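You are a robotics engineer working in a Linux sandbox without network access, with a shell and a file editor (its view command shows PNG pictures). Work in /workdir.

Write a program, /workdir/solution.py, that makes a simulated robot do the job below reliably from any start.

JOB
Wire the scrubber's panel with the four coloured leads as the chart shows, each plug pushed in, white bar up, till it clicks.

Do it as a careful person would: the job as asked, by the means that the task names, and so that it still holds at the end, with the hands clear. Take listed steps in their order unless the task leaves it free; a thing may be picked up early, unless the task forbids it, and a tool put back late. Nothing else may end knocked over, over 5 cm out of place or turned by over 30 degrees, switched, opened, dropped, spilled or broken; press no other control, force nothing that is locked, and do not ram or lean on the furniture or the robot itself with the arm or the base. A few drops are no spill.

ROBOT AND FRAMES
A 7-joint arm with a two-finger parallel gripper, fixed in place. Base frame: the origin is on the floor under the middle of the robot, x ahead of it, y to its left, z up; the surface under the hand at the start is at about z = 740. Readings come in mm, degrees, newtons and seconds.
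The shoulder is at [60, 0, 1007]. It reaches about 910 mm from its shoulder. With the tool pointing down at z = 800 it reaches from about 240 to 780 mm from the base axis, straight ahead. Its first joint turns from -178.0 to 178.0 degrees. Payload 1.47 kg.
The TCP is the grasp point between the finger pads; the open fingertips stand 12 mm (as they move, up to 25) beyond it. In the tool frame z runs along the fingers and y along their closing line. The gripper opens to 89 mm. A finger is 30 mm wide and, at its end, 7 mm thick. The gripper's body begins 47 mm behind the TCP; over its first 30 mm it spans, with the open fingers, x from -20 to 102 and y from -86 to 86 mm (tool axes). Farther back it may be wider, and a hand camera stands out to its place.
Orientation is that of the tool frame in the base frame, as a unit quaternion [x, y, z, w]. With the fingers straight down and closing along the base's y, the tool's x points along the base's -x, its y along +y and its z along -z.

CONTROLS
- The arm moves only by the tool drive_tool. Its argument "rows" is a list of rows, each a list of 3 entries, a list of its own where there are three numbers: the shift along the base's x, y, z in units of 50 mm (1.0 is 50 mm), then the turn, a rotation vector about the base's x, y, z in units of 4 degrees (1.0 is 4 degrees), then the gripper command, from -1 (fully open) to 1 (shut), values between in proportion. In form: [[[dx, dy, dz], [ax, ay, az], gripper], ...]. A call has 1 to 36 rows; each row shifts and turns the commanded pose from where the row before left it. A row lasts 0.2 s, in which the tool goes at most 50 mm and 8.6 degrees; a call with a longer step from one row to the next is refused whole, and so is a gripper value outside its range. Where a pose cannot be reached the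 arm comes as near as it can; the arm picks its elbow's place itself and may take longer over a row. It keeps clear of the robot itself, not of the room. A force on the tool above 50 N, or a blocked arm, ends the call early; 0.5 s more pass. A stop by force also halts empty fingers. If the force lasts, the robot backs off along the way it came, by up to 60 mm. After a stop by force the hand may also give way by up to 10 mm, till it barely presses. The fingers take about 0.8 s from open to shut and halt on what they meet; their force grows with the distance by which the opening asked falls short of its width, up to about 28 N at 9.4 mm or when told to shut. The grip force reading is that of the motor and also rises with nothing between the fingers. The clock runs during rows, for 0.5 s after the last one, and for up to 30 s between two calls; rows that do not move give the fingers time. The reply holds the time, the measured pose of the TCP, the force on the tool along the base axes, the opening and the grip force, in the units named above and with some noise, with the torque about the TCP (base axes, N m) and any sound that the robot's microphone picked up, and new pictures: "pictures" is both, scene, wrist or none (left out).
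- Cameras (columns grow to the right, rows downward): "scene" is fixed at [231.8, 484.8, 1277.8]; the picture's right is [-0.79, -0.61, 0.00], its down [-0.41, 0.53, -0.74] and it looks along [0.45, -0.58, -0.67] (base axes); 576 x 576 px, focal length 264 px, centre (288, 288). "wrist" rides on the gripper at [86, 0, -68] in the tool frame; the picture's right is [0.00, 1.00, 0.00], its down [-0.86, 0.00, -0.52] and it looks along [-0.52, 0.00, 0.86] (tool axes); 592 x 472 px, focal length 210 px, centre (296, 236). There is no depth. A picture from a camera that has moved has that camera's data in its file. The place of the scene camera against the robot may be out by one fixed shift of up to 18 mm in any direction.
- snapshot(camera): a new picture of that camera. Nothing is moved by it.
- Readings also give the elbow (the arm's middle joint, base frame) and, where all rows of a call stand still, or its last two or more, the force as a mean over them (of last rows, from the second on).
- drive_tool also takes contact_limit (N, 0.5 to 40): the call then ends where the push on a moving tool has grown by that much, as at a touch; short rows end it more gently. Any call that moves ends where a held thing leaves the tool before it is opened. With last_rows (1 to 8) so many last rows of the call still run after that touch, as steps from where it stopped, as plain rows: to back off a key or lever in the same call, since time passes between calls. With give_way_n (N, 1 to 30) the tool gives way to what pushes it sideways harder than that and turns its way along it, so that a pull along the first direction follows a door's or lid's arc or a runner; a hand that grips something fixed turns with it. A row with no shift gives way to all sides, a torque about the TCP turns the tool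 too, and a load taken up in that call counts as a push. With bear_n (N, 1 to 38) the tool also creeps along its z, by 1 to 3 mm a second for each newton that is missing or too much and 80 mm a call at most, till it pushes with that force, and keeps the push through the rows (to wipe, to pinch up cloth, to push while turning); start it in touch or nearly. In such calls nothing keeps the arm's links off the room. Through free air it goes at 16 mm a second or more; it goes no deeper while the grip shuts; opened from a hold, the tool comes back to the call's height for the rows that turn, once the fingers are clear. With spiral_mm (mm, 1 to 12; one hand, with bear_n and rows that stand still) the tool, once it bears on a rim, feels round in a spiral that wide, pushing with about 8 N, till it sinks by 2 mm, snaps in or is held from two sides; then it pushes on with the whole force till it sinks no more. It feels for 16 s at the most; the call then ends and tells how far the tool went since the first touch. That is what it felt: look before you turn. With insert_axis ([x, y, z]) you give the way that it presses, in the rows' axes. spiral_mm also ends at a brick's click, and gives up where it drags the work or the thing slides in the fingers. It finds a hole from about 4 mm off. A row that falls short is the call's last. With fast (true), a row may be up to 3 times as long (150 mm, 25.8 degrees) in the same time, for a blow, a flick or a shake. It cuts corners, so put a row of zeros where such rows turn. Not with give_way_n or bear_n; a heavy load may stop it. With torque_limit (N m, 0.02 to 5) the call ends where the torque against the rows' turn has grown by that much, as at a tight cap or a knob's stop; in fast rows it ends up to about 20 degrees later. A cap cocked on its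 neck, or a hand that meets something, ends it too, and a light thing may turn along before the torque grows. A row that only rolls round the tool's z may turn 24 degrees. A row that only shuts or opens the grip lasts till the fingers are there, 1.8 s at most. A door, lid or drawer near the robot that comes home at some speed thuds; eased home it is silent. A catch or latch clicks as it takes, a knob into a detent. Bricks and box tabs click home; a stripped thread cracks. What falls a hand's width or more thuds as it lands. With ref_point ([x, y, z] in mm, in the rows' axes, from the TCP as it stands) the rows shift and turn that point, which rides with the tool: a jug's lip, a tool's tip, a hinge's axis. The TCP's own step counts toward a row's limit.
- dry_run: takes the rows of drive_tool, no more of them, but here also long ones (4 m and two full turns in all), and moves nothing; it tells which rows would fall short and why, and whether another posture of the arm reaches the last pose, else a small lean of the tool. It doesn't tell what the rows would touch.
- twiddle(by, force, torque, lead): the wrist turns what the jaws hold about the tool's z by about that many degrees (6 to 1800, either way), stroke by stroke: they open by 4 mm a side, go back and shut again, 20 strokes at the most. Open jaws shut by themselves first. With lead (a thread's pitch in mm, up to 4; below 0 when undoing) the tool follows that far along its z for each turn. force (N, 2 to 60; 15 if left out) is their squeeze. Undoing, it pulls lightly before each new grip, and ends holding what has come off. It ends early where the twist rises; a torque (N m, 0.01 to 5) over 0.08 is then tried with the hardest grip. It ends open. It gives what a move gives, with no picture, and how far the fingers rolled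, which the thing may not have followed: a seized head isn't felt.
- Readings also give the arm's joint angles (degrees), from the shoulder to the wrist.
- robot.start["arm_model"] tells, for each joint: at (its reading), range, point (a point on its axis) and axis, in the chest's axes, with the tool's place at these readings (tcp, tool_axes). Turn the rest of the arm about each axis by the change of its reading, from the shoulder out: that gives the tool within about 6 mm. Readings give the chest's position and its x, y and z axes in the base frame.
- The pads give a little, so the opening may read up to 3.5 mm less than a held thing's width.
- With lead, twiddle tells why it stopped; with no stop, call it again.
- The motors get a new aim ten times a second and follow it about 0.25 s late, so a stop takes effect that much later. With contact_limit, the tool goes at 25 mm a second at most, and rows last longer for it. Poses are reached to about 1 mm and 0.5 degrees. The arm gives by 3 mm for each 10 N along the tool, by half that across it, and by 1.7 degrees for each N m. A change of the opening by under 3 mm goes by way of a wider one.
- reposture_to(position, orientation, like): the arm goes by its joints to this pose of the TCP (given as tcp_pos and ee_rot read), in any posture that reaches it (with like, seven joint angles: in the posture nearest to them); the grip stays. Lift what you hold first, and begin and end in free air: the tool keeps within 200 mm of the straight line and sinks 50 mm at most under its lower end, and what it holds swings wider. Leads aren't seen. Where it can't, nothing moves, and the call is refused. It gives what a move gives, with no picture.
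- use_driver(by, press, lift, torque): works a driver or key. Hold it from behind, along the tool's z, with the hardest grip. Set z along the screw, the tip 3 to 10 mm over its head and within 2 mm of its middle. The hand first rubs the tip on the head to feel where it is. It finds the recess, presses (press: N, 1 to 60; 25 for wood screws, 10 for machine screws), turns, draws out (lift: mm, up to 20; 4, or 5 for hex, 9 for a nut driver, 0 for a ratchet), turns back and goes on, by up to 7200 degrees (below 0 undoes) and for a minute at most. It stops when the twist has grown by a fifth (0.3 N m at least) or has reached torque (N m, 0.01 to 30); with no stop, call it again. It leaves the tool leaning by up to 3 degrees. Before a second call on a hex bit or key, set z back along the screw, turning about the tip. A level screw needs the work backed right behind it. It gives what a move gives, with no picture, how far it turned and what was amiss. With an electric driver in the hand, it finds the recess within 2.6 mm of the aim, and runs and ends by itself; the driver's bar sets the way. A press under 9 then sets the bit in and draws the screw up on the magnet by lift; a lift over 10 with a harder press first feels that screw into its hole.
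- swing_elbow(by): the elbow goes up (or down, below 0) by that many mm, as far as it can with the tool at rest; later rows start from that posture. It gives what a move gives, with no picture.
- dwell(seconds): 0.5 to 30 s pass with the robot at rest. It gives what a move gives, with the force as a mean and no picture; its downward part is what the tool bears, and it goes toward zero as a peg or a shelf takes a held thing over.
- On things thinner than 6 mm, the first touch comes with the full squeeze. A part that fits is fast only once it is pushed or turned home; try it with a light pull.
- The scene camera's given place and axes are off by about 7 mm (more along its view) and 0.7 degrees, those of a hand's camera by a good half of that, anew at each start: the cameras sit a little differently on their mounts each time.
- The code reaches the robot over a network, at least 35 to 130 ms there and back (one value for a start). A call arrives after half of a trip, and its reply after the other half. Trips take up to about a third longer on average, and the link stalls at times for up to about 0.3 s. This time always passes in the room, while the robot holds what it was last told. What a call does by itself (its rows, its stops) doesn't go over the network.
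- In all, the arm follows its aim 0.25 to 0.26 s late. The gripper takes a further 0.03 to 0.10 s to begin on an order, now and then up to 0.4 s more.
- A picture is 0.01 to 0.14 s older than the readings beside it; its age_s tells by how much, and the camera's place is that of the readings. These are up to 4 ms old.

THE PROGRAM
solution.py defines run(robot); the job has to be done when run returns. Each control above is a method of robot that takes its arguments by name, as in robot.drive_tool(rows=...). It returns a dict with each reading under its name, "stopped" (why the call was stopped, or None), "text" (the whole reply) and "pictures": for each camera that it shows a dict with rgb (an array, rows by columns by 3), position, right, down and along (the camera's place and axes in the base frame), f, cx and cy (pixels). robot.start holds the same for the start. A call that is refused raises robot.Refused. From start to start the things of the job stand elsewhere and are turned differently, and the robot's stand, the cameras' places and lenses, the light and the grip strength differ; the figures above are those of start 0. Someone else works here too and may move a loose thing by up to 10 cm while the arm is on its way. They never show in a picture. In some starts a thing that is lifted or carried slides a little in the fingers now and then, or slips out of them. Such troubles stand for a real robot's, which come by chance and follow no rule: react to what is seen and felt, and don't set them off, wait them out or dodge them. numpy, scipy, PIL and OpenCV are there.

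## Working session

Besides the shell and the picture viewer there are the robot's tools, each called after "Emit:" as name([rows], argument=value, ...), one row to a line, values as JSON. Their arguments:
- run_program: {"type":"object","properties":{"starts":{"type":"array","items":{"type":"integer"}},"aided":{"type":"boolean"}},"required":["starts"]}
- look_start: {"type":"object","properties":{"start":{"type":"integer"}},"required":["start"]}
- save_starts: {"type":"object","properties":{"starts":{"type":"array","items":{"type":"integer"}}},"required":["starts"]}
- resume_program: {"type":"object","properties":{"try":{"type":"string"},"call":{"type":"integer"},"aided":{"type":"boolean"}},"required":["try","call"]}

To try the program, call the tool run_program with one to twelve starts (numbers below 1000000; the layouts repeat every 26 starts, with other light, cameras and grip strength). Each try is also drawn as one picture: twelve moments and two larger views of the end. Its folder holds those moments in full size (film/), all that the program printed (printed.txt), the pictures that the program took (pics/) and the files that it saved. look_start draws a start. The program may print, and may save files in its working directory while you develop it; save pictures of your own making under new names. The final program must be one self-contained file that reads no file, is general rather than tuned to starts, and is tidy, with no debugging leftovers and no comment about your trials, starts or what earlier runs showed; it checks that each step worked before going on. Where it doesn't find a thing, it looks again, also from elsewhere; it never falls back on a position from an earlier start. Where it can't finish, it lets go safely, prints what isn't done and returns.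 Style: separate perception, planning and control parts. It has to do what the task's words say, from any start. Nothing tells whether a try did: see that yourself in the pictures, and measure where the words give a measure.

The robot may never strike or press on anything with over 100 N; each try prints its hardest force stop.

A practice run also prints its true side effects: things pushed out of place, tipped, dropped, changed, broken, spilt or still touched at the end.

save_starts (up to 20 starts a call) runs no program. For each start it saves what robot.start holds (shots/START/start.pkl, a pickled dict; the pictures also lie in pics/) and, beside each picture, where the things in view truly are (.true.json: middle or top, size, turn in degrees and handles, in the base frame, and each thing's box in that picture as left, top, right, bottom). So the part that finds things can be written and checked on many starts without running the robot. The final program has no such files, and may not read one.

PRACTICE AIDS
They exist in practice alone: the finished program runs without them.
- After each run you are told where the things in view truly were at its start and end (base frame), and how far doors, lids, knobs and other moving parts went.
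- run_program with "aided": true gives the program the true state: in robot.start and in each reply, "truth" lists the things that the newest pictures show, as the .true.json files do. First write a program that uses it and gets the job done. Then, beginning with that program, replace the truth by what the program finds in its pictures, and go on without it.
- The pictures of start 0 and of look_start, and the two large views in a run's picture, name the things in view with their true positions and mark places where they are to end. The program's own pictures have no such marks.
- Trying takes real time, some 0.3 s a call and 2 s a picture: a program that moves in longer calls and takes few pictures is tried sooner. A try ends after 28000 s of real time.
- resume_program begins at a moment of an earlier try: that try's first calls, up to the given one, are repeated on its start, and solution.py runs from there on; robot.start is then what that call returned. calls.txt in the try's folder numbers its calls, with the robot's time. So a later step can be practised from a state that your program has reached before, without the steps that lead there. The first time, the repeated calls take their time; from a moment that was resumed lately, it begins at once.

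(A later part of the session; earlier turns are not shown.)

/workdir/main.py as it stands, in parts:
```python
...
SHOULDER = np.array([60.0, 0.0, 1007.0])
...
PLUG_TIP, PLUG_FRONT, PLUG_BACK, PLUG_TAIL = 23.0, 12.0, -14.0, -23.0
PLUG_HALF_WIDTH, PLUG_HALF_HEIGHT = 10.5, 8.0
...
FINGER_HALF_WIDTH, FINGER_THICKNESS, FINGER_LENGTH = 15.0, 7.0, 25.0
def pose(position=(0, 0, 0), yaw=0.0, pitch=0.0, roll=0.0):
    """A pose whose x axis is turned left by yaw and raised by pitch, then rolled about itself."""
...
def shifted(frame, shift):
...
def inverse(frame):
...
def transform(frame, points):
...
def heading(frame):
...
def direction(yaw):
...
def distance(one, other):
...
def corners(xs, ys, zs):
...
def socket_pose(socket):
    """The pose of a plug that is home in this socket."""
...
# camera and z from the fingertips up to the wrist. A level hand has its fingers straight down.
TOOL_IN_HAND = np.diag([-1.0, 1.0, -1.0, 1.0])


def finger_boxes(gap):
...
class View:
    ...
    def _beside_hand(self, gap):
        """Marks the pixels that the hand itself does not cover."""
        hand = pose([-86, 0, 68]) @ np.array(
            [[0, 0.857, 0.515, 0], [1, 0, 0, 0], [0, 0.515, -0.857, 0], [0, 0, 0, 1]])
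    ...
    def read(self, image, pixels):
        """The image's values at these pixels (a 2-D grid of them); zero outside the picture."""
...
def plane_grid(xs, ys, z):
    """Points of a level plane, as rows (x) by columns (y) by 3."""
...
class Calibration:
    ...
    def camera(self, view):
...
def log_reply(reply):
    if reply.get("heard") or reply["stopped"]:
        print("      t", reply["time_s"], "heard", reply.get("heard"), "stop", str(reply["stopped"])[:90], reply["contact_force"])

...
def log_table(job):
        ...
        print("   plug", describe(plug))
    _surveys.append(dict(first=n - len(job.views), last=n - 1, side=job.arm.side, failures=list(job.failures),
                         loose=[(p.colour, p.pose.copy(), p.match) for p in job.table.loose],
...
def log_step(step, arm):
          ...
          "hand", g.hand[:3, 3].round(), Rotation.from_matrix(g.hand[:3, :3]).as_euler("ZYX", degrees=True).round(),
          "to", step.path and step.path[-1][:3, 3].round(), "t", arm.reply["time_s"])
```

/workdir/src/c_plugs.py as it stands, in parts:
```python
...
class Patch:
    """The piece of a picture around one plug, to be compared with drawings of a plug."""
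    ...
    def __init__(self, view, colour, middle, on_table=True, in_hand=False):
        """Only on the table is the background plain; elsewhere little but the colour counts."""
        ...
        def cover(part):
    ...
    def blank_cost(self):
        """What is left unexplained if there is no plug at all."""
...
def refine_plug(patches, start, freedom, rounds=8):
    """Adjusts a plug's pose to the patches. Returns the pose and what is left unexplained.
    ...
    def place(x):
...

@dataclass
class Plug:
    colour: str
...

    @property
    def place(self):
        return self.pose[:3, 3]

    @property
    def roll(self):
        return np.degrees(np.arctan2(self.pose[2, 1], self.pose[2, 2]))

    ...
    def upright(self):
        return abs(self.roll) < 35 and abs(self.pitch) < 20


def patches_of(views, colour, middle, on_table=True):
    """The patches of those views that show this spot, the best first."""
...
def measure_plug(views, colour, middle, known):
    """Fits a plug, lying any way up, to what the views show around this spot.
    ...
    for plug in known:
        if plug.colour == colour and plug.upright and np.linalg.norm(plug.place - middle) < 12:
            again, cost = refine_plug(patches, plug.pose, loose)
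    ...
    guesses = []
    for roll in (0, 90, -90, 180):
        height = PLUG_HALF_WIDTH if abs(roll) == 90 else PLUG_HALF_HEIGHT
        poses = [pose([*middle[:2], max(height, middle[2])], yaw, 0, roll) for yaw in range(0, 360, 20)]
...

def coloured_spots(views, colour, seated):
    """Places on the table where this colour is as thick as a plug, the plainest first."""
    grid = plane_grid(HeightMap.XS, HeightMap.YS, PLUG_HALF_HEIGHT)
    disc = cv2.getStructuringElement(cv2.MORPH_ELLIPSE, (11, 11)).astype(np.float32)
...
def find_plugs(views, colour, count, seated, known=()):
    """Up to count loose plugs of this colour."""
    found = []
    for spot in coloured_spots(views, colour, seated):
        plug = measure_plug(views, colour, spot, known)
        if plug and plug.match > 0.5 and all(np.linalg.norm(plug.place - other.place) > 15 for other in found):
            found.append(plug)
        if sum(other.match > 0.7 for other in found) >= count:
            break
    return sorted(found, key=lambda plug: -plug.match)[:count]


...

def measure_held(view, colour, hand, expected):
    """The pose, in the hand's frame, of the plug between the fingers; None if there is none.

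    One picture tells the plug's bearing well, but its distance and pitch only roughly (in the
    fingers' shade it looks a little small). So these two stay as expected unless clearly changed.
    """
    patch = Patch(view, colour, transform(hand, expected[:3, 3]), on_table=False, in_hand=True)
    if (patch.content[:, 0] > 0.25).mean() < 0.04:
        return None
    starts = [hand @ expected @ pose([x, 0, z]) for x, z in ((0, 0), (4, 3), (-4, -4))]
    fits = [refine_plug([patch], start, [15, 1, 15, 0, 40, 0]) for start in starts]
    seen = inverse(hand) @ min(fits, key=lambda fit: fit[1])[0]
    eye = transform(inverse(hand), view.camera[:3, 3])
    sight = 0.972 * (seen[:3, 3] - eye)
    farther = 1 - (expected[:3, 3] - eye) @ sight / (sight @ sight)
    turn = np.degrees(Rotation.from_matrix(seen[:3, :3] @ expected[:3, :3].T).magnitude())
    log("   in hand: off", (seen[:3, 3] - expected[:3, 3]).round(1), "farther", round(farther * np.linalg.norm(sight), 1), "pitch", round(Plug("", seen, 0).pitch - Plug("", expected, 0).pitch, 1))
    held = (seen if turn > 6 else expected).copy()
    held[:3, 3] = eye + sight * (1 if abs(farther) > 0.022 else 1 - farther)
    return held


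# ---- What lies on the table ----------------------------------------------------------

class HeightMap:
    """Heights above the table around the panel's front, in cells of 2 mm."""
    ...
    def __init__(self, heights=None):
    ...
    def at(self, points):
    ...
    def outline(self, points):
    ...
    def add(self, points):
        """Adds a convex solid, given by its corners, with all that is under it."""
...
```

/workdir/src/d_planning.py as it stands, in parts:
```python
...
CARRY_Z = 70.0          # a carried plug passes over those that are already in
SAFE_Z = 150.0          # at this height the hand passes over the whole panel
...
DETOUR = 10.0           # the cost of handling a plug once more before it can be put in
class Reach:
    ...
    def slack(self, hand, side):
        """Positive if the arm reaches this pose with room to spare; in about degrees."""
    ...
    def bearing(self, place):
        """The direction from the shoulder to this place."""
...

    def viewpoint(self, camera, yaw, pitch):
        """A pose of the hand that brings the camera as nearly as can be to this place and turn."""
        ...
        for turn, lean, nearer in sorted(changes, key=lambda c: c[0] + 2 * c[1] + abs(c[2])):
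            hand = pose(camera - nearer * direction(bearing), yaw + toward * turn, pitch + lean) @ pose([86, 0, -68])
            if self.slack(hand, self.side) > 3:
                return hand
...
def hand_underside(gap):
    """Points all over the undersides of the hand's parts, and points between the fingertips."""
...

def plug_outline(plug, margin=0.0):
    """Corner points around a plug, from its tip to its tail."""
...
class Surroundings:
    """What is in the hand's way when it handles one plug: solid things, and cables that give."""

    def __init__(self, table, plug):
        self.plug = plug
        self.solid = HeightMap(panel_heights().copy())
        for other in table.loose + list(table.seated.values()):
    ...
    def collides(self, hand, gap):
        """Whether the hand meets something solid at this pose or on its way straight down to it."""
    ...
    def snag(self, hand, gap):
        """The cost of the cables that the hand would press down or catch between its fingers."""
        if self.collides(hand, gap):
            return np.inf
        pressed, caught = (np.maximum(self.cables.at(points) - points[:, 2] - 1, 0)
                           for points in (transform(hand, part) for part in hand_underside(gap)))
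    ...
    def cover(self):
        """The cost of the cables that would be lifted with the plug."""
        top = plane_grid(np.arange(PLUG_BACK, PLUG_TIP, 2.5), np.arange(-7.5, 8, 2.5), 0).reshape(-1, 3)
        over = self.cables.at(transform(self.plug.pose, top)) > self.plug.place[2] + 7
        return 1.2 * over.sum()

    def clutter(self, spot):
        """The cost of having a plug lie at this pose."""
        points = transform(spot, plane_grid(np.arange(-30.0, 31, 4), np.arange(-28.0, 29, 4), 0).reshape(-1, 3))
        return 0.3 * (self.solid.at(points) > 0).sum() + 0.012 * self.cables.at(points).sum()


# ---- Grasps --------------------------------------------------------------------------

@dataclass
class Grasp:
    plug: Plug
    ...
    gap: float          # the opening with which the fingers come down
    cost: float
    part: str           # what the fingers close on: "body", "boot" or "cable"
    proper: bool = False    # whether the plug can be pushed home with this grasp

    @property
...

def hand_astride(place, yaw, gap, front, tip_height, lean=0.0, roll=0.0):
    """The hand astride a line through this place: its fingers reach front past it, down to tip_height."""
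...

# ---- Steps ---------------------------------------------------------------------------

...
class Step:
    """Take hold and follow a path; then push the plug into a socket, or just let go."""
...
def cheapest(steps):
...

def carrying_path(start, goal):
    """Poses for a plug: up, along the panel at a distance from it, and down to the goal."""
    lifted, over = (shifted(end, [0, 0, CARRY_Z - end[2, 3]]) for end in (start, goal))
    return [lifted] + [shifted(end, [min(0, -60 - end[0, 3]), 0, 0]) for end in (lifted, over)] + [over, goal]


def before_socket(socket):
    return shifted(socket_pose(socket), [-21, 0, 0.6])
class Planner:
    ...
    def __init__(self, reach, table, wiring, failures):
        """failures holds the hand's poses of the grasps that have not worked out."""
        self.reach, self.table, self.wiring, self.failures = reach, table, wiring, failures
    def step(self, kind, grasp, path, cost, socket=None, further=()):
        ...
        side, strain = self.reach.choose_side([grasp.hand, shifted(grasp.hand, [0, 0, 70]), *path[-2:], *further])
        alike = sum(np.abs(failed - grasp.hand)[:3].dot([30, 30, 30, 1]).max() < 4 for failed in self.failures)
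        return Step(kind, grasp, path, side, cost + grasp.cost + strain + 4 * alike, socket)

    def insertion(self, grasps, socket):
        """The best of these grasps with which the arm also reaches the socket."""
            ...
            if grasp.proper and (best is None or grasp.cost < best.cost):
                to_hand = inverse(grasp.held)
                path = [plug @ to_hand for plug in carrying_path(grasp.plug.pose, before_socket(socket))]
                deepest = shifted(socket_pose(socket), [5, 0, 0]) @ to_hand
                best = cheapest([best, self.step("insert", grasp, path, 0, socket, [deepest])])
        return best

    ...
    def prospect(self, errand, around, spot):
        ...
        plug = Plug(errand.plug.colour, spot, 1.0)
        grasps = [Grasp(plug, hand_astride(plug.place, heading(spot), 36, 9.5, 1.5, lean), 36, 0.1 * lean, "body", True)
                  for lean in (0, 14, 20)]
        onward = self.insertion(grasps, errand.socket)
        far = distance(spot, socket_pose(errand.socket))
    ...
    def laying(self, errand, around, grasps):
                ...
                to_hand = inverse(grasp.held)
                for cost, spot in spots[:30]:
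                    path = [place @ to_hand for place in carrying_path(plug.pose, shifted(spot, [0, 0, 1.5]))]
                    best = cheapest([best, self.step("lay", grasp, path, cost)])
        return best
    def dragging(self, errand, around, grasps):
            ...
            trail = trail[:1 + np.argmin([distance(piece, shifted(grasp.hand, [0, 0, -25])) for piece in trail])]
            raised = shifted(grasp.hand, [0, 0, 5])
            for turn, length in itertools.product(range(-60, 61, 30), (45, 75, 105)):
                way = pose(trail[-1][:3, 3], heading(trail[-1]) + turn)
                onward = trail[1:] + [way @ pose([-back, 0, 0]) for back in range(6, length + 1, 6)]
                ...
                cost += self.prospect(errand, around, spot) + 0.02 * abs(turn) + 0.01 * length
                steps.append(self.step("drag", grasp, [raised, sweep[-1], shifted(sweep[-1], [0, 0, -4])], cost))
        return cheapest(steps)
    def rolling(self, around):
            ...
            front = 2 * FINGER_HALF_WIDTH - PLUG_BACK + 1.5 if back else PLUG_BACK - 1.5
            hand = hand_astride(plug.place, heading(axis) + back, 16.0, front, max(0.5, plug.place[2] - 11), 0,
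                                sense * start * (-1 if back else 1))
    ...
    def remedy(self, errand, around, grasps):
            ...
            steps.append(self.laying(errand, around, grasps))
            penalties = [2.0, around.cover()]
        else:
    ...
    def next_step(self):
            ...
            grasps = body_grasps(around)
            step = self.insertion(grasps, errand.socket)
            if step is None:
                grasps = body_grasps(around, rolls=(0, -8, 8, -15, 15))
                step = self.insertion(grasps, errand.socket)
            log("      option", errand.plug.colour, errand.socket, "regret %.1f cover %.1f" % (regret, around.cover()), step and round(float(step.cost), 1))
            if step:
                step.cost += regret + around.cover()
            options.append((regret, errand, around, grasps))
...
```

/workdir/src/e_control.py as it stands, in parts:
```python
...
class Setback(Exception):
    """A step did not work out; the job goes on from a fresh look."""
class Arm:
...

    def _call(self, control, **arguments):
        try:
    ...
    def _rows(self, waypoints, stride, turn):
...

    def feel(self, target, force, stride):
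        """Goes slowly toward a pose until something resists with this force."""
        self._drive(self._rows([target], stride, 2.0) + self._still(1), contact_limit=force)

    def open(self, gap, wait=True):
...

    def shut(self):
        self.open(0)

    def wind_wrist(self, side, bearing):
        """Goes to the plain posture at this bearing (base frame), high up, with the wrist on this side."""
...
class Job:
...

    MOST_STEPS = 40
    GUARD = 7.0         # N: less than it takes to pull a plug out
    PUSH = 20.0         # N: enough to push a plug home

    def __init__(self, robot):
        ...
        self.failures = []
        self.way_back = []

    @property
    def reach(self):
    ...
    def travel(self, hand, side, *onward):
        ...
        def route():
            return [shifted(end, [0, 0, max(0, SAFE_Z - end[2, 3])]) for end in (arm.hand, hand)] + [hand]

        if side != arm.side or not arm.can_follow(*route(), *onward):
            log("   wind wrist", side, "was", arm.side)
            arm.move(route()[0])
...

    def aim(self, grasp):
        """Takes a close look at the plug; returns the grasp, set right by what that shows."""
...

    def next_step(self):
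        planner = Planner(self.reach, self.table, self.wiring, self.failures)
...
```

```bash
cd /workdir && cp -r src src_v2 && python3 - <<'E'
from sub import sub
# ---------------- perception
sub('c','''        if plug.colour == colour and plug.upright and np.linalg.norm(plug.place - middle) < 12:''',
'''        if plug.colour == colour and plug.match > 0.8 and np.linalg.norm(plug.place - middle) < 12:''')
sub('c','''    for roll in (0, 90, -90, 180):
        height''','''    for roll in (0, 90, -90, 180) + (45, -45) * int(middle[2] > PLUG_HALF_WIDTH):
        height''')
sub('c','''def coloured_spots(views, colour, seated):
    """Places on the table where this colour is as thick as a plug, the plainest first."""
    grid = plane_grid(HeightMap.XS, HeightMap.YS, PLUG_HALF_HEIGHT)''','''def coloured_spots(views, colour, seated, height):
    """Places at this height where this colour is as thick as a plug, the plainest first."""
    grid = plane_grid(HeightMap.XS, HeightMap.YS, height)''')
sub('c','''    """Up to count loose plugs of this colour."""
    found = []
    for spot in coloured_spots(views, colour, seated):
        plug = measure_plug(views, colour, spot, known)
        if plug and plug.match > 0.5 and all(np.linalg.norm(plug.place - other.place) > 15 for other in found):
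            found.append(plug)
        if sum(other.match > 0.7 for other in found) >= count:
            break
    return sorted(found, key=lambda plug: -plug.match)[:count]
''','''    """Up to count loose plugs of this colour: on the table, or else hanging on cables above it."""
    found = []
    for height in (PLUG_HALF_HEIGHT, 24.0, 42.0):
        for spot in coloured_spots(views, colour, seated, height):
            sure = [plug for plug in found if plug.match > 0.74]
            if len(sure) >= count:
                return sure[:count]
            if any(np.linalg.norm((plug.place - spot)[:2]) < 12 + 0.7 * abs(plug.place[2] - height) for plug in sure):
                continue
            plug = measure_plug(views, colour, spot, known)
            if plug and plug.match > 0.5 and plug.place[2] > 4:
                rivals = [other for other in found if distance(plug.pose, other.pose) < 19]
                if all(plug.match > other.match for other in rivals):
                    found = sorted([other for other in found if other not in rivals] + [plug], key=lambda p: -p.match)
    return found[:count]
''')
sub('c','''@dataclass
class Plug:''','''@dataclass(eq=False)
class Plug:''')
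sub('c','''        return abs(self.roll) < 35 and abs(self.pitch) < 20
''','''        return abs(self.roll) < 45 and abs(self.pitch) < 30

    @property
    def tilt(self):
        """The roll away from the nearest of its faces; zero if too small to be told."""
        tilt = (self.roll + 45) % 90 - 45
        return tilt if abs(tilt) > 6 else 0.0

    @property
    def half_height(self):
        return PLUG_HALF_WIDTH if 45 < abs(self.roll) < 135 else PLUG_HALF_HEIGHT

    @property
    def propped(self):
        """Whether something lies under it."""
        return self.place[2] > self.half_height + 2 or self.tilt != 0 or abs(self.pitch) > 6
''')
s=open('src/c_plugs.py').read()
a=s.index('def measure_held'); b=s.index('# ---- What lies on the table')
s=s[:a]+'''def measure_held(view, colour, hand, expected):
    """The pose, in the hand's frame, of the plug between the fingers; None if there is none.

    One picture tells the plug's bearing well, but its distance and pitch only roughly. So the
    distance stays as expected, and so does the pitch unless it has clearly changed.
    """
    patch = Patch(view, colour, transform(hand, expected[:3, 3]), on_table=False, in_hand=True)
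    if (patch.content[:, 0] > 0.25).mean() < 0.04:
        return None
    starts = [hand @ expected @ pose([x, 0, z]) for x, z in ((0, 0), (4, 3), (-4, -4))]
    fits = [refine_plug([patch], start, [15, 1, 15, 0, 40, 0]) for start in starts]
    seen = inverse(hand) @ min(fits, key=lambda fit: fit[1])[0]
    eye = transform(inverse(hand), view.camera[:3, 3])
    sight = (seen[:3, 3] - eye) / np.linalg.norm(seen[:3, 3] - eye)
    turn = np.degrees(Rotation.from_matrix(seen[:3, :3] @ expected[:3, :3].T).magnitude())
    log("   in hand: off", (seen[:3, 3] - expected[:3, 3]).round(1), "pitch", round(Plug("", seen, 0).pitch - Plug("", expected, 0).pitch, 1))
    held = (seen if turn > 8 else expected).copy()
    held[:3, 3] = eye + sight * ((expected[:3, 3] - eye) @ sight)
    return held


'''+s[b:]
open('src/c_plugs.py','w').write(s)
sub('a','''TOOL_IN_HAND = np.diag([-1.0, 1.0, -1.0, 1.0])
''','''TOOL_IN_HAND = np.diag([-1.0, 1.0, -1.0, 1.0])
CAMERA_IN_HAND = np.array([-86.0, 0.0, 68.0])
''')
sub('b','hand = pose([-86, 0, 68]) @','hand = pose(CAMERA_IN_HAND) @')
# ---------------- planning
sub('d','''            hand = pose(camera - nearer * direction(bearing), yaw + toward * turn, pitch + lean) @ pose([86, 0, -68])
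''','''            hand = pose(camera - nearer * direction(bearing), yaw + toward * turn, pitch + lean) @ pose(-CAMERA_IN_HAND)
''')
sub('d','''    def viewpoint(self''','''    def overhead(self, hand, side):
        """This pose at the safe height, and drawn toward the shoulder if that is too far out."""
        lifted = shifted(hand, [0, 0, max(0, SAFE_Z - hand[2, 3])])
        inward = -direction(self.bearing(hand[:3, 3]))
        choices = [shifted(lifted, back * inward) for back in range(0, 61, 15)]
        return next((choice for choice in choices if self.slack(choice, side) > 2), lifted)

    def viewpoint(self''')
sub('d','''    def __init__(self, table, plug):
        self.plug = plug
''','''    def __init__(self, table, plug):
        self.table, self.plug = table, plug
''')
sub('d','''        if self.collides(hand, gap):
            return np.inf
''','''        if self.collides(hand, gap) or self.collides(backed_off(hand), gap):
            return np.inf
''')
sub('d','''        """The cost of the cables that would be lifted with the plug."""
        top = plane_grid(np.arange(PLUG_BACK, PLUG_TIP, 2.5), np.arange(-7.5, 8, 2.5), 0).reshape(-1, 3)
        over = self.cables.at(transform(self.plug.pose, top)) > self.plug.place[2] + 7
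        return 1.2 * over.sum()
''','''        """The cost of the cables that would be lifted with the plug."""
        top = plane_grid(np.arange(PLUG_BACK, PLUG_TIP, 2.5), np.arange(-7.5, 8, 2.5), 0).reshape(-1, 3)
        over = self.cables.at(transform(self.plug.pose, top)) > self.plug.place[2] + 7
        return 1.2 * over.sum()

    def burden(self):
        """The cost of the other plugs that lie on this one's cable and would be scooped up by it."""
        lead, cost = self.table.leads[self.plug.colour], 0.0
        for other in self.table.loose:
            if other.colour != self.plug.colour and other.propped:
                heights = lead.heights[lead.outline(plug_outline(other.pose, 9))]
                if ((heights > 0) & (heights < other.place[2] + 4)).sum() > 5:
                    cost += DETOUR * np.clip(2 - distance(other.pose, self.plug.pose) / 130, 0.2, 1.2)
        return cost
''')
sub('d','''def plug_outline(plug''','''def backed_off(hand):
    """The pose from which the fingers slide down over what they are to hold."""
    return shifted(hand, 22 * np.cross(direction(heading(hand)), hand[:3, 1]))


def plug_outline(plug''')
s=open('src/d_planning.py').read()
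a=s.index('def hand_astride'); b=s.index('# ---- Steps ---')
s=s[:a]+'''def hand_astride(place, yaw, gap, front, below, floor, lean=0.0, roll=0.0):
    """The hand astride a line through this place.

    Its fingers reach front past the place and below under it, but stay floor above the table.
    """
    axes = pose(yaw=yaw, roll=roll)[:3, :3]
    hand = pose(place, yaw, 0, roll) @ pose(pitch=lean)
    wide = gap / 2 + FINGER_THICKNESS
    tips = corners((-FINGER_HALF_WIDTH, FINGER_HALF_WIDTH), (-wide, wide), (-FINGER_LENGTH,))
    local = transform(pose(pitch=lean), tips)
    hand = shifted(hand, axes @ [front - local[:, 0].max(), 0, -below - local[:, 2].min()])
    return shifted(hand, axes[:, 2] * max(0, floor - transform(hand, tips)[:, 2].min()) / axes[2, 2])


def body_grasps(around, rolls=(0,)):
    """The ways to take a plug by its body that hit nothing solid, the best first."""
    plug = around.plug
    pitch = plug.pitch if abs(plug.pitch) > 6 else 0.0
    rooms = ((14, 0), (9, 1), (5, 4))
    fronts = ((9.5, 0), (5, 1.5), (0, 4), (-6, 8), (18, 3), (28, 8))
    postures = ((0, 0), (0, 8), (0, 14), (0, 20), (180, 0))
    found = []
    for (room, room_cost), (front, front_cost), (back, lean), roll, tip in itertools.product(
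            rooms, fronts, postures, {plug.tilt + roll for roll in rolls} | {plug.tilt / 2}, (1.5, 6.0)):
        askew = abs(roll - plug.tilt)
        if (lean > 10 or askew) and (tip > 2 or front < 5):
            continue
        gap = room + (22.0 if plug.half_height == PLUG_HALF_HEIGHT else 16.0)
        sense = -1 if back else 1
        hand = hand_astride(plug.place, heading(plug.pose) + back, gap, front, plug.half_height + 1 - tip, tip,
                            lean + sense * pitch, sense * roll)
        shallow = transform(inverse(hand), plug.place)[2] < -FINGER_LENGTH
        cost = room_cost + front_cost + 0.4 * (tip - 1.5) + 0.1 * lean + 0.3 * askew + 6 * shallow + around.snag(hand, gap)
        found.append(Grasp(plug, hand, gap, cost, "body", plug.upright and not back and 0 <= front < 10))
    return sorted((grasp for grasp in found if grasp.cost < np.inf), key=lambda grasp: grasp.cost)


def cable_grasps(around):
    """The ways to take a plug's cable that hit nothing solid, the best first."""
    found = []
    for index, piece in list(enumerate(around.own_cable))[2::2]:
        for gap, back, roll in itertools.product((22.0, 14.0), (0, 180), (0, -10, 10)):
            hand = hand_astride(piece[:3, 3], heading(piece) + back, gap, FINGER_HALF_WIDTH, 8, 0.3, 0, roll)
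            cost = 2 + 0.25 * index + 0.3 * (22 - gap) + 0.5 * abs(roll) + 2 * bool(back) + around.snag(hand, gap)
            found.append(Grasp(around.plug, hand, gap, cost, "cable"))
    return sorted((grasp for grasp in found if grasp.cost < np.inf), key=lambda grasp: grasp.cost)


'''+s[b:]
open('src/d_planning.py','w').write(s)
sub('d','''    @property
    def thickness(self):
        """The least and the most that the fingers' opening may read once they are shut."""
        if self.part != "body":
            return 0.5, 11.0
        return (20.0, 24.0) if abs(self.held[1, 1]) > 0.5 else (14.0, 18.0)
''','''    def carrying(self, start, goal):
        """Poses of the hand that take the plug up, along the panel at a distance from it, and down."""
        lifted, over = (shifted(end, [0, 0, max(CARRY_Z - end[2, 3], 15)]) for end in (start, goal))
        away = [shifted(end, [min(0, -60 - end[0, 3]), 0, 0]) for end in (lifted, over)]
        return [plug @ inverse(self.held) for plug in (lifted, *away, over, goal)]
''')
sub('d','''def carrying_path(start, goal):
    """Poses for a plug: up, along the panel at a distance from it, and down to the goal."""
    lifted, over = (shifted(end, [0, 0, CARRY_Z - end[2, 3]]) for end in (start, goal))
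    return [lifted] + [shifted(end, [min(0, -60 - end[0, 3]), 0, 0]) for end in (lifted, over)] + [over, goal]


''','')
sub('d','''    @property
    def held(self):''','''    @functools.cached_property
    def held(self):''')
sub('d','''        """failures holds the hand's poses of the grasps that have not worked out."""''','''        """failures holds the steps that have not worked out."""''')
sub('d','''        alike = sum(np.abs(failed - grasp.hand)[:3].dot([30, 30, 30, 1]).max() < 4 for failed in self.failures)
        return Step(kind, grasp, path, side, cost + grasp.cost + strain + 4 * alike, socket)

    def insertion(self, grasps, socket):''','''        for failed in self.failures:
            if failed.kind == kind and failed.grasp.part == grasp.part and distance(failed.grasp.plug.pose, grasp.plug.pose) < 25:
                alike = np.abs(failed.grasp.hand - grasp.hand)[:3].dot([30, 30, 30, 1]).max() < 4
                cost += 6 if alike else 3
        return Step(kind, grasp, path, side, cost + grasp.cost + strain, socket)

    def insertion(self, around, grasps, socket):''')
sub('d','''                to_hand = inverse(grasp.held)
                path = [plug @ to_hand for plug in carrying_path(grasp.plug.pose, before_socket(socket))]
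                deepest = shifted(socket_pose(socket), [5, 0, 0]) @ to_hand
                best = cheapest([best, self.step("insert", grasp, path, 0, socket, [deepest])])
''','''                entered, beyond = (shifted(socket_pose(socket), [x, 0, 0]) @ inverse(grasp.held) for x in (-3, 8))
                if not around.collides(entered, 22.0):
                    path = grasp.carrying(grasp.plug.pose, before_socket(socket))
                    best = cheapest([best, self.step("insert", grasp, path, 0, socket, [beyond])])
''')
sub('d','''        return Step(kind, grasp, path, side, cost + grasp.cost + strain, socket)''','''        return Step(kind, grasp, path, side, cost + grasp.cost + strain, socket, tuple(further))''')
sub('d','''    cost: float
    socket: int = None
''','''    cost: float
    socket: int = None
    further: tuple = ()     # poses after the path that the arm has to reach in order to push
''')
sub('d','''        grasps = [Grasp(plug, hand_astride(plug.place, heading(spot), 36, 9.5, 1.5, lean), 36, 0.1 * lean, "body", True)
                  for lean in (0, 14, 20)]
        onward = self.insertion(grasps, errand.socket)''','''        hands = {lean: hand_astride(plug.place, heading(spot), 36, 9.5, 7.5, 1.5, lean) for lean in (0, 14, 20)}
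        grasps = [Grasp(plug, hand, 36, 0.1 * lean, "body", True) for lean, hand in hands.items()]
        onward = self.insertion(around, grasps, errand.socket)''')
sub('d','''                to_hand = inverse(grasp.held)
                for cost, spot in spots[:30]:
                    path = [place @ to_hand for place in carrying_path(plug.pose, shifted(spot, [0, 0, 1.5]))]
''','''                for cost, spot in spots[:30]:
                    path = grasp.carrying(plug.pose, shifted(spot, [0, 0, 1.5]))
''')
sub('d','''                steps.append(self.step("drag", grasp, [raised, sweep[-1], shifted(sweep[-1], [0, 0, -4])], cost))''',
'''                steps.append(self.step("drag", grasp, [raised, sweep[-1], shifted(sweep[-1], [0, 0, -4 - hanging])], cost))''')
sub('d','''            raised = shifted(grasp.hand, [0, 0, 5])
''','''            raised = shifted(grasp.hand, [0, 0, 5])
            hanging = max(0, transform(grasp.hand, hand_underside(grasp.gap)[0])[:, 2].min() - 8)
''')
sub('d','''front, max(0.5, plug.place[2] - 11), 0,''','''front, 11, 0.5, 0,''')
sub('d','''            step = self.insertion(grasps, errand.socket)
            if step is None:
                grasps = body_grasps(around, rolls=(0, -8, 8, -15, 15))
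                step = self.insertion(grasps, errand.socket)
            log("      option", errand.plug.colour, errand.socket, "regret %.1f cover %.1f" % (regret, around.cover()), step and round(float(step.cost), 1))
            if step:
                step.cost += regret + around.cover()''','''            step = self.insertion(around, grasps, errand.socket)
            if step is None:
                grasps = body_grasps(around, rolls=(0, -8, 8, -15, 15))
                step = self.insertion(around, grasps, errand.socket)
            log("      option", errand.plug.colour, errand.socket, "regret %.1f cover %.1f burden %.1f" % (regret, around.cover(), around.burden()), step and round(float(step.cost), 1))
            if step:
                step.cost += regret + around.cover() + around.burden()''')
sub('d','''            penalties = [2.0, around.cover()]''','''            penalties = [2.0, around.cover() + around.burden()]''')
sub('z','failures=list(job.failures)','failures=[(f.kind, f.grasp.part, f.grasp.plug.pose.copy(), f.grasp.hand.copy()) for f in job.failures]')
sub('z','''"to", step.path and step.path[-1][:3, 3].round(), "t", arm.reply["time_s"])''','''"to", step.path and step.path[-1][:3, 3].round(), "t", arm.reply["time_s"])


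def joints(arm):
    return np.round(arm.reply["joint angles"]).astype(int).tolist()''')
sub('z','''        print("      t", reply["time_s"],''','''        print("      t", reply["time_s"], "LIMIT" if "out of reach" in reply["text"] else "",''')
E
python3 - <<'E'
from sub import sub
s=open('/workdir/src/e_control.py').read()
a=s.index('    def aim(self, grasp)'); b=s.index('    def next_step(self):')
s=s[:a]+'''    def aim(self, step):
        """Takes a close look at the plug; returns the step's grasp, set right by what that shows."""
        grasp, old = step.grasp, step.grasp.plug
        patch = Patch(self.arm.look(), old.colour, old.place)
        alone, cost = refine_plug([patch], old.pose, [15, 15, 0, 0, 0, 30])
        match = 1 - cost / patch.blank_cost()
        log("   close", describe(Plug(old.colour, alone, match)))
        least, farthest = (0.2, 9) if step.kind == "drag" else (0.45, 5)
        if match < least or distance(alone, old.pose) > farthest:
            raise Setback("the plug is no longer where it was")
        new = refine_plug([patch] + patches_of(self.views, old.colour, old.place)[:2], alone, [5, 5, 3, 10, 10, 10])[0]
        change = pose(new[:3, 3] * [1, 1, 0], heading(new)) @ inverse(pose(old.place * [1, 1, 0], heading(old.pose)))
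        return replace(grasp, plug=replace(old, pose=new), hand=change @ grasp.hand)

    def take_hold(self, step):
        """Comes down on the step's grasp and shuts the fingers; returns the grasp as it came out."""
        arm, grasp = self.arm, step.grasp
        arm.open(grasp.gap, wait=False)
        rise = [0, 0, 43 if grasp.hand[2, 3] < 50 else 20]
        self.travel(shifted(backed_off(grasp.hand), rise), step.side, grasp.hand, *step.path, *step.further)
        if grasp.part != "cable" and step.kind != "press":
            grasp = self.aim(step)
        arm.settle(shifted(backed_off(grasp.hand), rise), 1.0, tries=2)
        arm.feel(backed_off(grasp.hand), grasp.hand, force=self.GUARD, stride=5)
        log("   down", (arm.hand[:3, 3] - grasp.hand[:3, 3]).round(1))
        if distance(arm.hand, grasp.hand) > 5:
            raise Setback("something is under the fingers")
        if not arm.reply["stopped"]:
            arm.settle(grasp.hand, 1.2, tries=1)
        arm.open(0)
        grasp = replace(grasp, hand=arm.hand)
        log("   gap", arm.gap, arm.reply["grip_force"], "held", grasp.held[:3, 3].round(1), joints(arm))
        thinnest, thickest = self.GAPS[step.kind]
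        if not thinnest <= arm.gap <= thickest:
            raise Setback(f"the fingers did not close on the plug's {grasp.part} alone")
        return grasp

    def carry(self, path):
        """Follows a path with what is held; a cable that snags stops the hand."""
        self.arm.move(*path, stride=20, contact_limit=self.GUARD)

    def holds_fast(self):
        """Tries the plug with a light pull."""
        arm = self.arm
        start = arm.hand
        arm.feel(shifted(start, [-7, 0, 0]), force=self.LIGHT, stride=0.4)
        log("   pulled", (arm.hand[:3, 3] - start[:3, 3]).round(1))
        return bool(arm.reply["stopped"]) and distance(arm.hand, start) < 4

    def push_home(self, socket, held):
        """Touches the socket with the plug, feels for the opening and pushes; returns whether it is fast."""
        arm = self.arm
        snaps, pops = arm.snaps, arm.pops
        arm.feel(shifted(arm.hand, [-PLUG_FRONT - (arm.hand @ held)[0, 3] + 6, 0, 0]), force=self.LIGHT, stride=1.5)
        self.touched = (arm.hand @ held)[0, 3]
        log("   touched", ((arm.hand @ held)[:3, 3] - socket_pose(socket)[:3, 3]).round(1))
        arm.search_and_push(self.PUSH)
        log("   pushed", ((arm.hand @ held)[:3, 3] - socket_pose(socket)[:3, 3]).round(1), "snap", arm.snaps - snaps, joints(arm))
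        if arm.snaps > snaps:
            return True
        fast = self.holds_fast()
        if fast or arm.pops > pops:
            arm.pops = pops
            arm.feel(shifted(arm.hand, [14, 0, 0]), force=self.PUSH, stride=1.5)
        return fast or arm.snaps > snaps

    def insert(self, grasp, socket):
        """Lines the plug up with its socket by sight and pushes it in, in a few tries."""
        arm, held = self.arm, grasp.held
        around = Surroundings(self.table, grasp.plug)
        for _ in range(3):
            held = measure_held(arm.look(), grasp.plug.colour, arm.hand, held)
            if held is None:
                raise Setback("the plug is no longer in the fingers")
            entered = shifted(socket_pose(socket), [-4, 0, 0]) @ inverse(held)
            if around.collides(entered, 22.0) or self.reach.slack(entered, arm.side) < -3:
                raise Setback("the plug has slid too far in the fingers")
            start = shifted(before_socket(socket), [4, 0, 0]) @ inverse(held)
            arm.settle(start, 0.8, tries=2)
            log("   at", ((arm.hand @ held)[:3, 3] - socket_pose(socket)[:3, 3]).round(1), "held", held[:3, 3].round(1))
            if self.push_home(socket, held):
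                return
            arm.move(shifted(arm.hand, [start[0, 3] - 4 - arm.hand[0, 3], 0, 0]), stride=5)
            held = held_by_touch(held, entered, -PLUG_TIP - self.touched)
        raise Setback("the plug would not go in")

    def put_back(self, grasp):
        """Takes a plug that is still in the fingers back to where it was picked up."""
        arm = self.arm
        if arm.gap > 10:
            if np.linalg.norm((arm.hand - grasp.hand)[:2, 3]) > 30:
                path = grasp.carrying(arm.hand @ grasp.held, grasp.hand @ grasp.held)
                arm.move(*path[:-1], stride=20, contact_limit=1.3 * self.GUARD)
            arm.feel(shifted(grasp.hand, [0, 0, 1.5]), force=self.GUARD, stride=5)

    def let_go(self):
        """Opens the fingers a little and takes the hand up."""
        arm = self.arm
        if arm.grip > 0.99:
            arm.open(arm.gap + 9)
        clear = shifted(arm.hand, 22 * arm.hand[:3, 2] - [2, 0, 0])
        arm.move(clear, shifted(clear, [-8, 0, max(0, SAFE_Z - 50 - clear[2, 3])]), stride=20)

    def do_step(self, step):
        log_step(step, self.arm)
        grasp = self.take_hold(step)
        try:
            if step.kind == "insert":
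                self.carry(grasp.carrying(grasp.hand @ grasp.held, before_socket(step.socket)))
                self.insert(grasp, step.socket)
            elif step.kind == "press":
                if not self.push_home(step.socket, grasp.held):
                    self.arm.feel(grasp.hand, force=self.GUARD, stride=2)
                    raise Setback("the plug is in its socket but does not click")
            else:
                self.carry(step.path[:-1])
                self.arm.feel(step.path[-1], force=self.LIGHT, stride=5)
        except Setback:
            if step.kind in ("insert", "lay"):
                self.put_back(grasp)
            raise
        self.table.loose = [plug for plug in self.table.loose if plug is not step.grasp.plug]
        if step.socket is None:
            self.table.loose.append(replace(grasp.plug, pose=self.arm.hand @ grasp.held))
        else:
            self.table.seated[step.socket] = replace(grasp.plug, pose=socket_pose(step.socket))
            self.clicked.add(step.socket)

    def attempt(self, step):
        """Does a step and leaves the hand empty and up, whatever happens."""
        try:
            self.do_step(step)
        except Setback as setback:
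            print(f"Setback with a {step.grasp.plug.colour} plug: {setback}")
            self.failures.append(step)
        finally:
            self.let_go()

'''+s[b:]
open('/workdir/src/e_control.py','w').write(s)
sub('e','''    def feel(self, target, force, stride):
        """Goes slowly toward a pose until something resists with this force."""
        self._drive(self._rows([target], stride, 2.0) + self._still(1), contact_limit=force)
''','''    def feel(self, *waypoints, force, stride):
        """Goes slowly along a way until something resists with this force."""
        self._drive(self._rows(waypoints, stride, 2.0) + self._still(1), contact_limit=force)

    def search_and_push(self, force):
        """Feels for an opening with what is held, and pushes it in along the panel's x."""
        self._drive(self._still(4), bear_n=force, spiral_mm=5, insert_axis=self.frame[:3, 0].tolist())
''')
sub('e','''    def shut(self):
        self.open(0)

''','')
sub('e','''    def _call(self, control''','''    @property
    def contorted(self):
        """Whether the first joint has turned far away from the hand's bearing, toward its stop."""
        x, y, _ = self.reply["tcp_pos"] - SHOULDER
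        return abs(self.reply["joint angles"][0] - np.degrees(np.arctan2(y, x))) > 75

    def _call(self, control''')
sub('e','''    MOST_STEPS = 40
    GUARD = 7.0         # N: less than it takes to pull a plug out
    PUSH = 20.0         # N: enough to push a plug home
''','''    MOST_STEPS = 60
    LIGHT = 4.0         # N: a touch
    GUARD = 7.0         # N: less than it takes to pull a plug out
    PUSH = 20.0         # N: enough to push a plug home
    # The least and the most that the shut fingers' opening may read, for each kind of step.
    GAPS = {"insert": (20, 24), "press": (20, 24), "lay": (20, 28), "drag": (0.5, 32), "roll": (2, 12)}
''')
sub('e','''        self.way_back = []

''','''        self.touched = 0.0

''')
sub('e','''            return [shifted(end, [0, 0, max(0, SAFE_Z - end[2, 3])]) for end in (arm.hand, hand)] + [hand]

        if side != arm.side or not arm.can_follow(*route(), *onward):
            log("   wind wrist", side, "was", arm.side)''','''            return [self.reach.overhead(arm.hand, arm.side), self.reach.overhead(hand, side), hand]

        if side != arm.side or arm.contorted or not arm.can_follow(*route(), *onward):
            log("   wind wrist", side, "was", arm.side, joints(arm))''')
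sub('c','''# ---- What lies on the table''','''def held_by_touch(held, hand, error):
    """Slides a held plug's pose along the camera's line of sight, so that its x changes by error."""
    sight = held[:3, 3] - CAMERA_IN_HAND
    return shifted(held, sight * np.clip(error, -6, 6) / (hand[0, :3] @ sight))


# ---- What lies on the table''')
E
sh build.sh && python3 -c "import main" && cat t4.py
```

```text
from t3 import *
W=('red', 'blue', 'yellow', 'red', 'blue', 'green', 'yellow', 'green')
ims=[]
for ids in ((22,26,29,33,36,40),(123,126,130,133,136),(191,195,198,201,204),(233,236,239,242,245),(268,271,274,277),(298,301,304),(338,341,345)):
    S=[prep(i) for i in ids]; print('---',ids)
    t=time.time(); seated={s:p for s,p in find_seated(S,W).items() if p}; t1=time.time()
    if ids[0]>260:
        for s in (2,3,4,6,7)+((5,) if ids[0]>290 else ()): seated.setdefault(s,Plug(W[s],socket_pose(s),1))
    loose=[]
    for col in COLOURS:
        n=sum(w==col and s not in seated for s,w in enumerate(W)); loose+=find_plugs(S,col,n,seated) if n else []
    t2=time.time(); T=Table(map_leads(S),loose,seated); t3=time.time()
    for p in loose: print('  ',describe(p))
    st=Planner(Reach(c.panel,1),T,W,[]).next_step(); t4=time.time()
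    class A: reply={'time_s':0}
    if st: log_step(st,A)
    print('times',np.diff([t,t1,t2,t3,t4]).round(1))
    im=show(T.leads).copy()
    px=lambda p:(int(round(418-p[1])),int(round(98-p[0])))
    for p in loose:
        for q in trace_cable(T.leads[p.colour],p): cv2.circle(im,px(q[:3,3]),1,(0,0,0),-1)
    ims.append(im)
mont(ims,2,'v/a.png')
```

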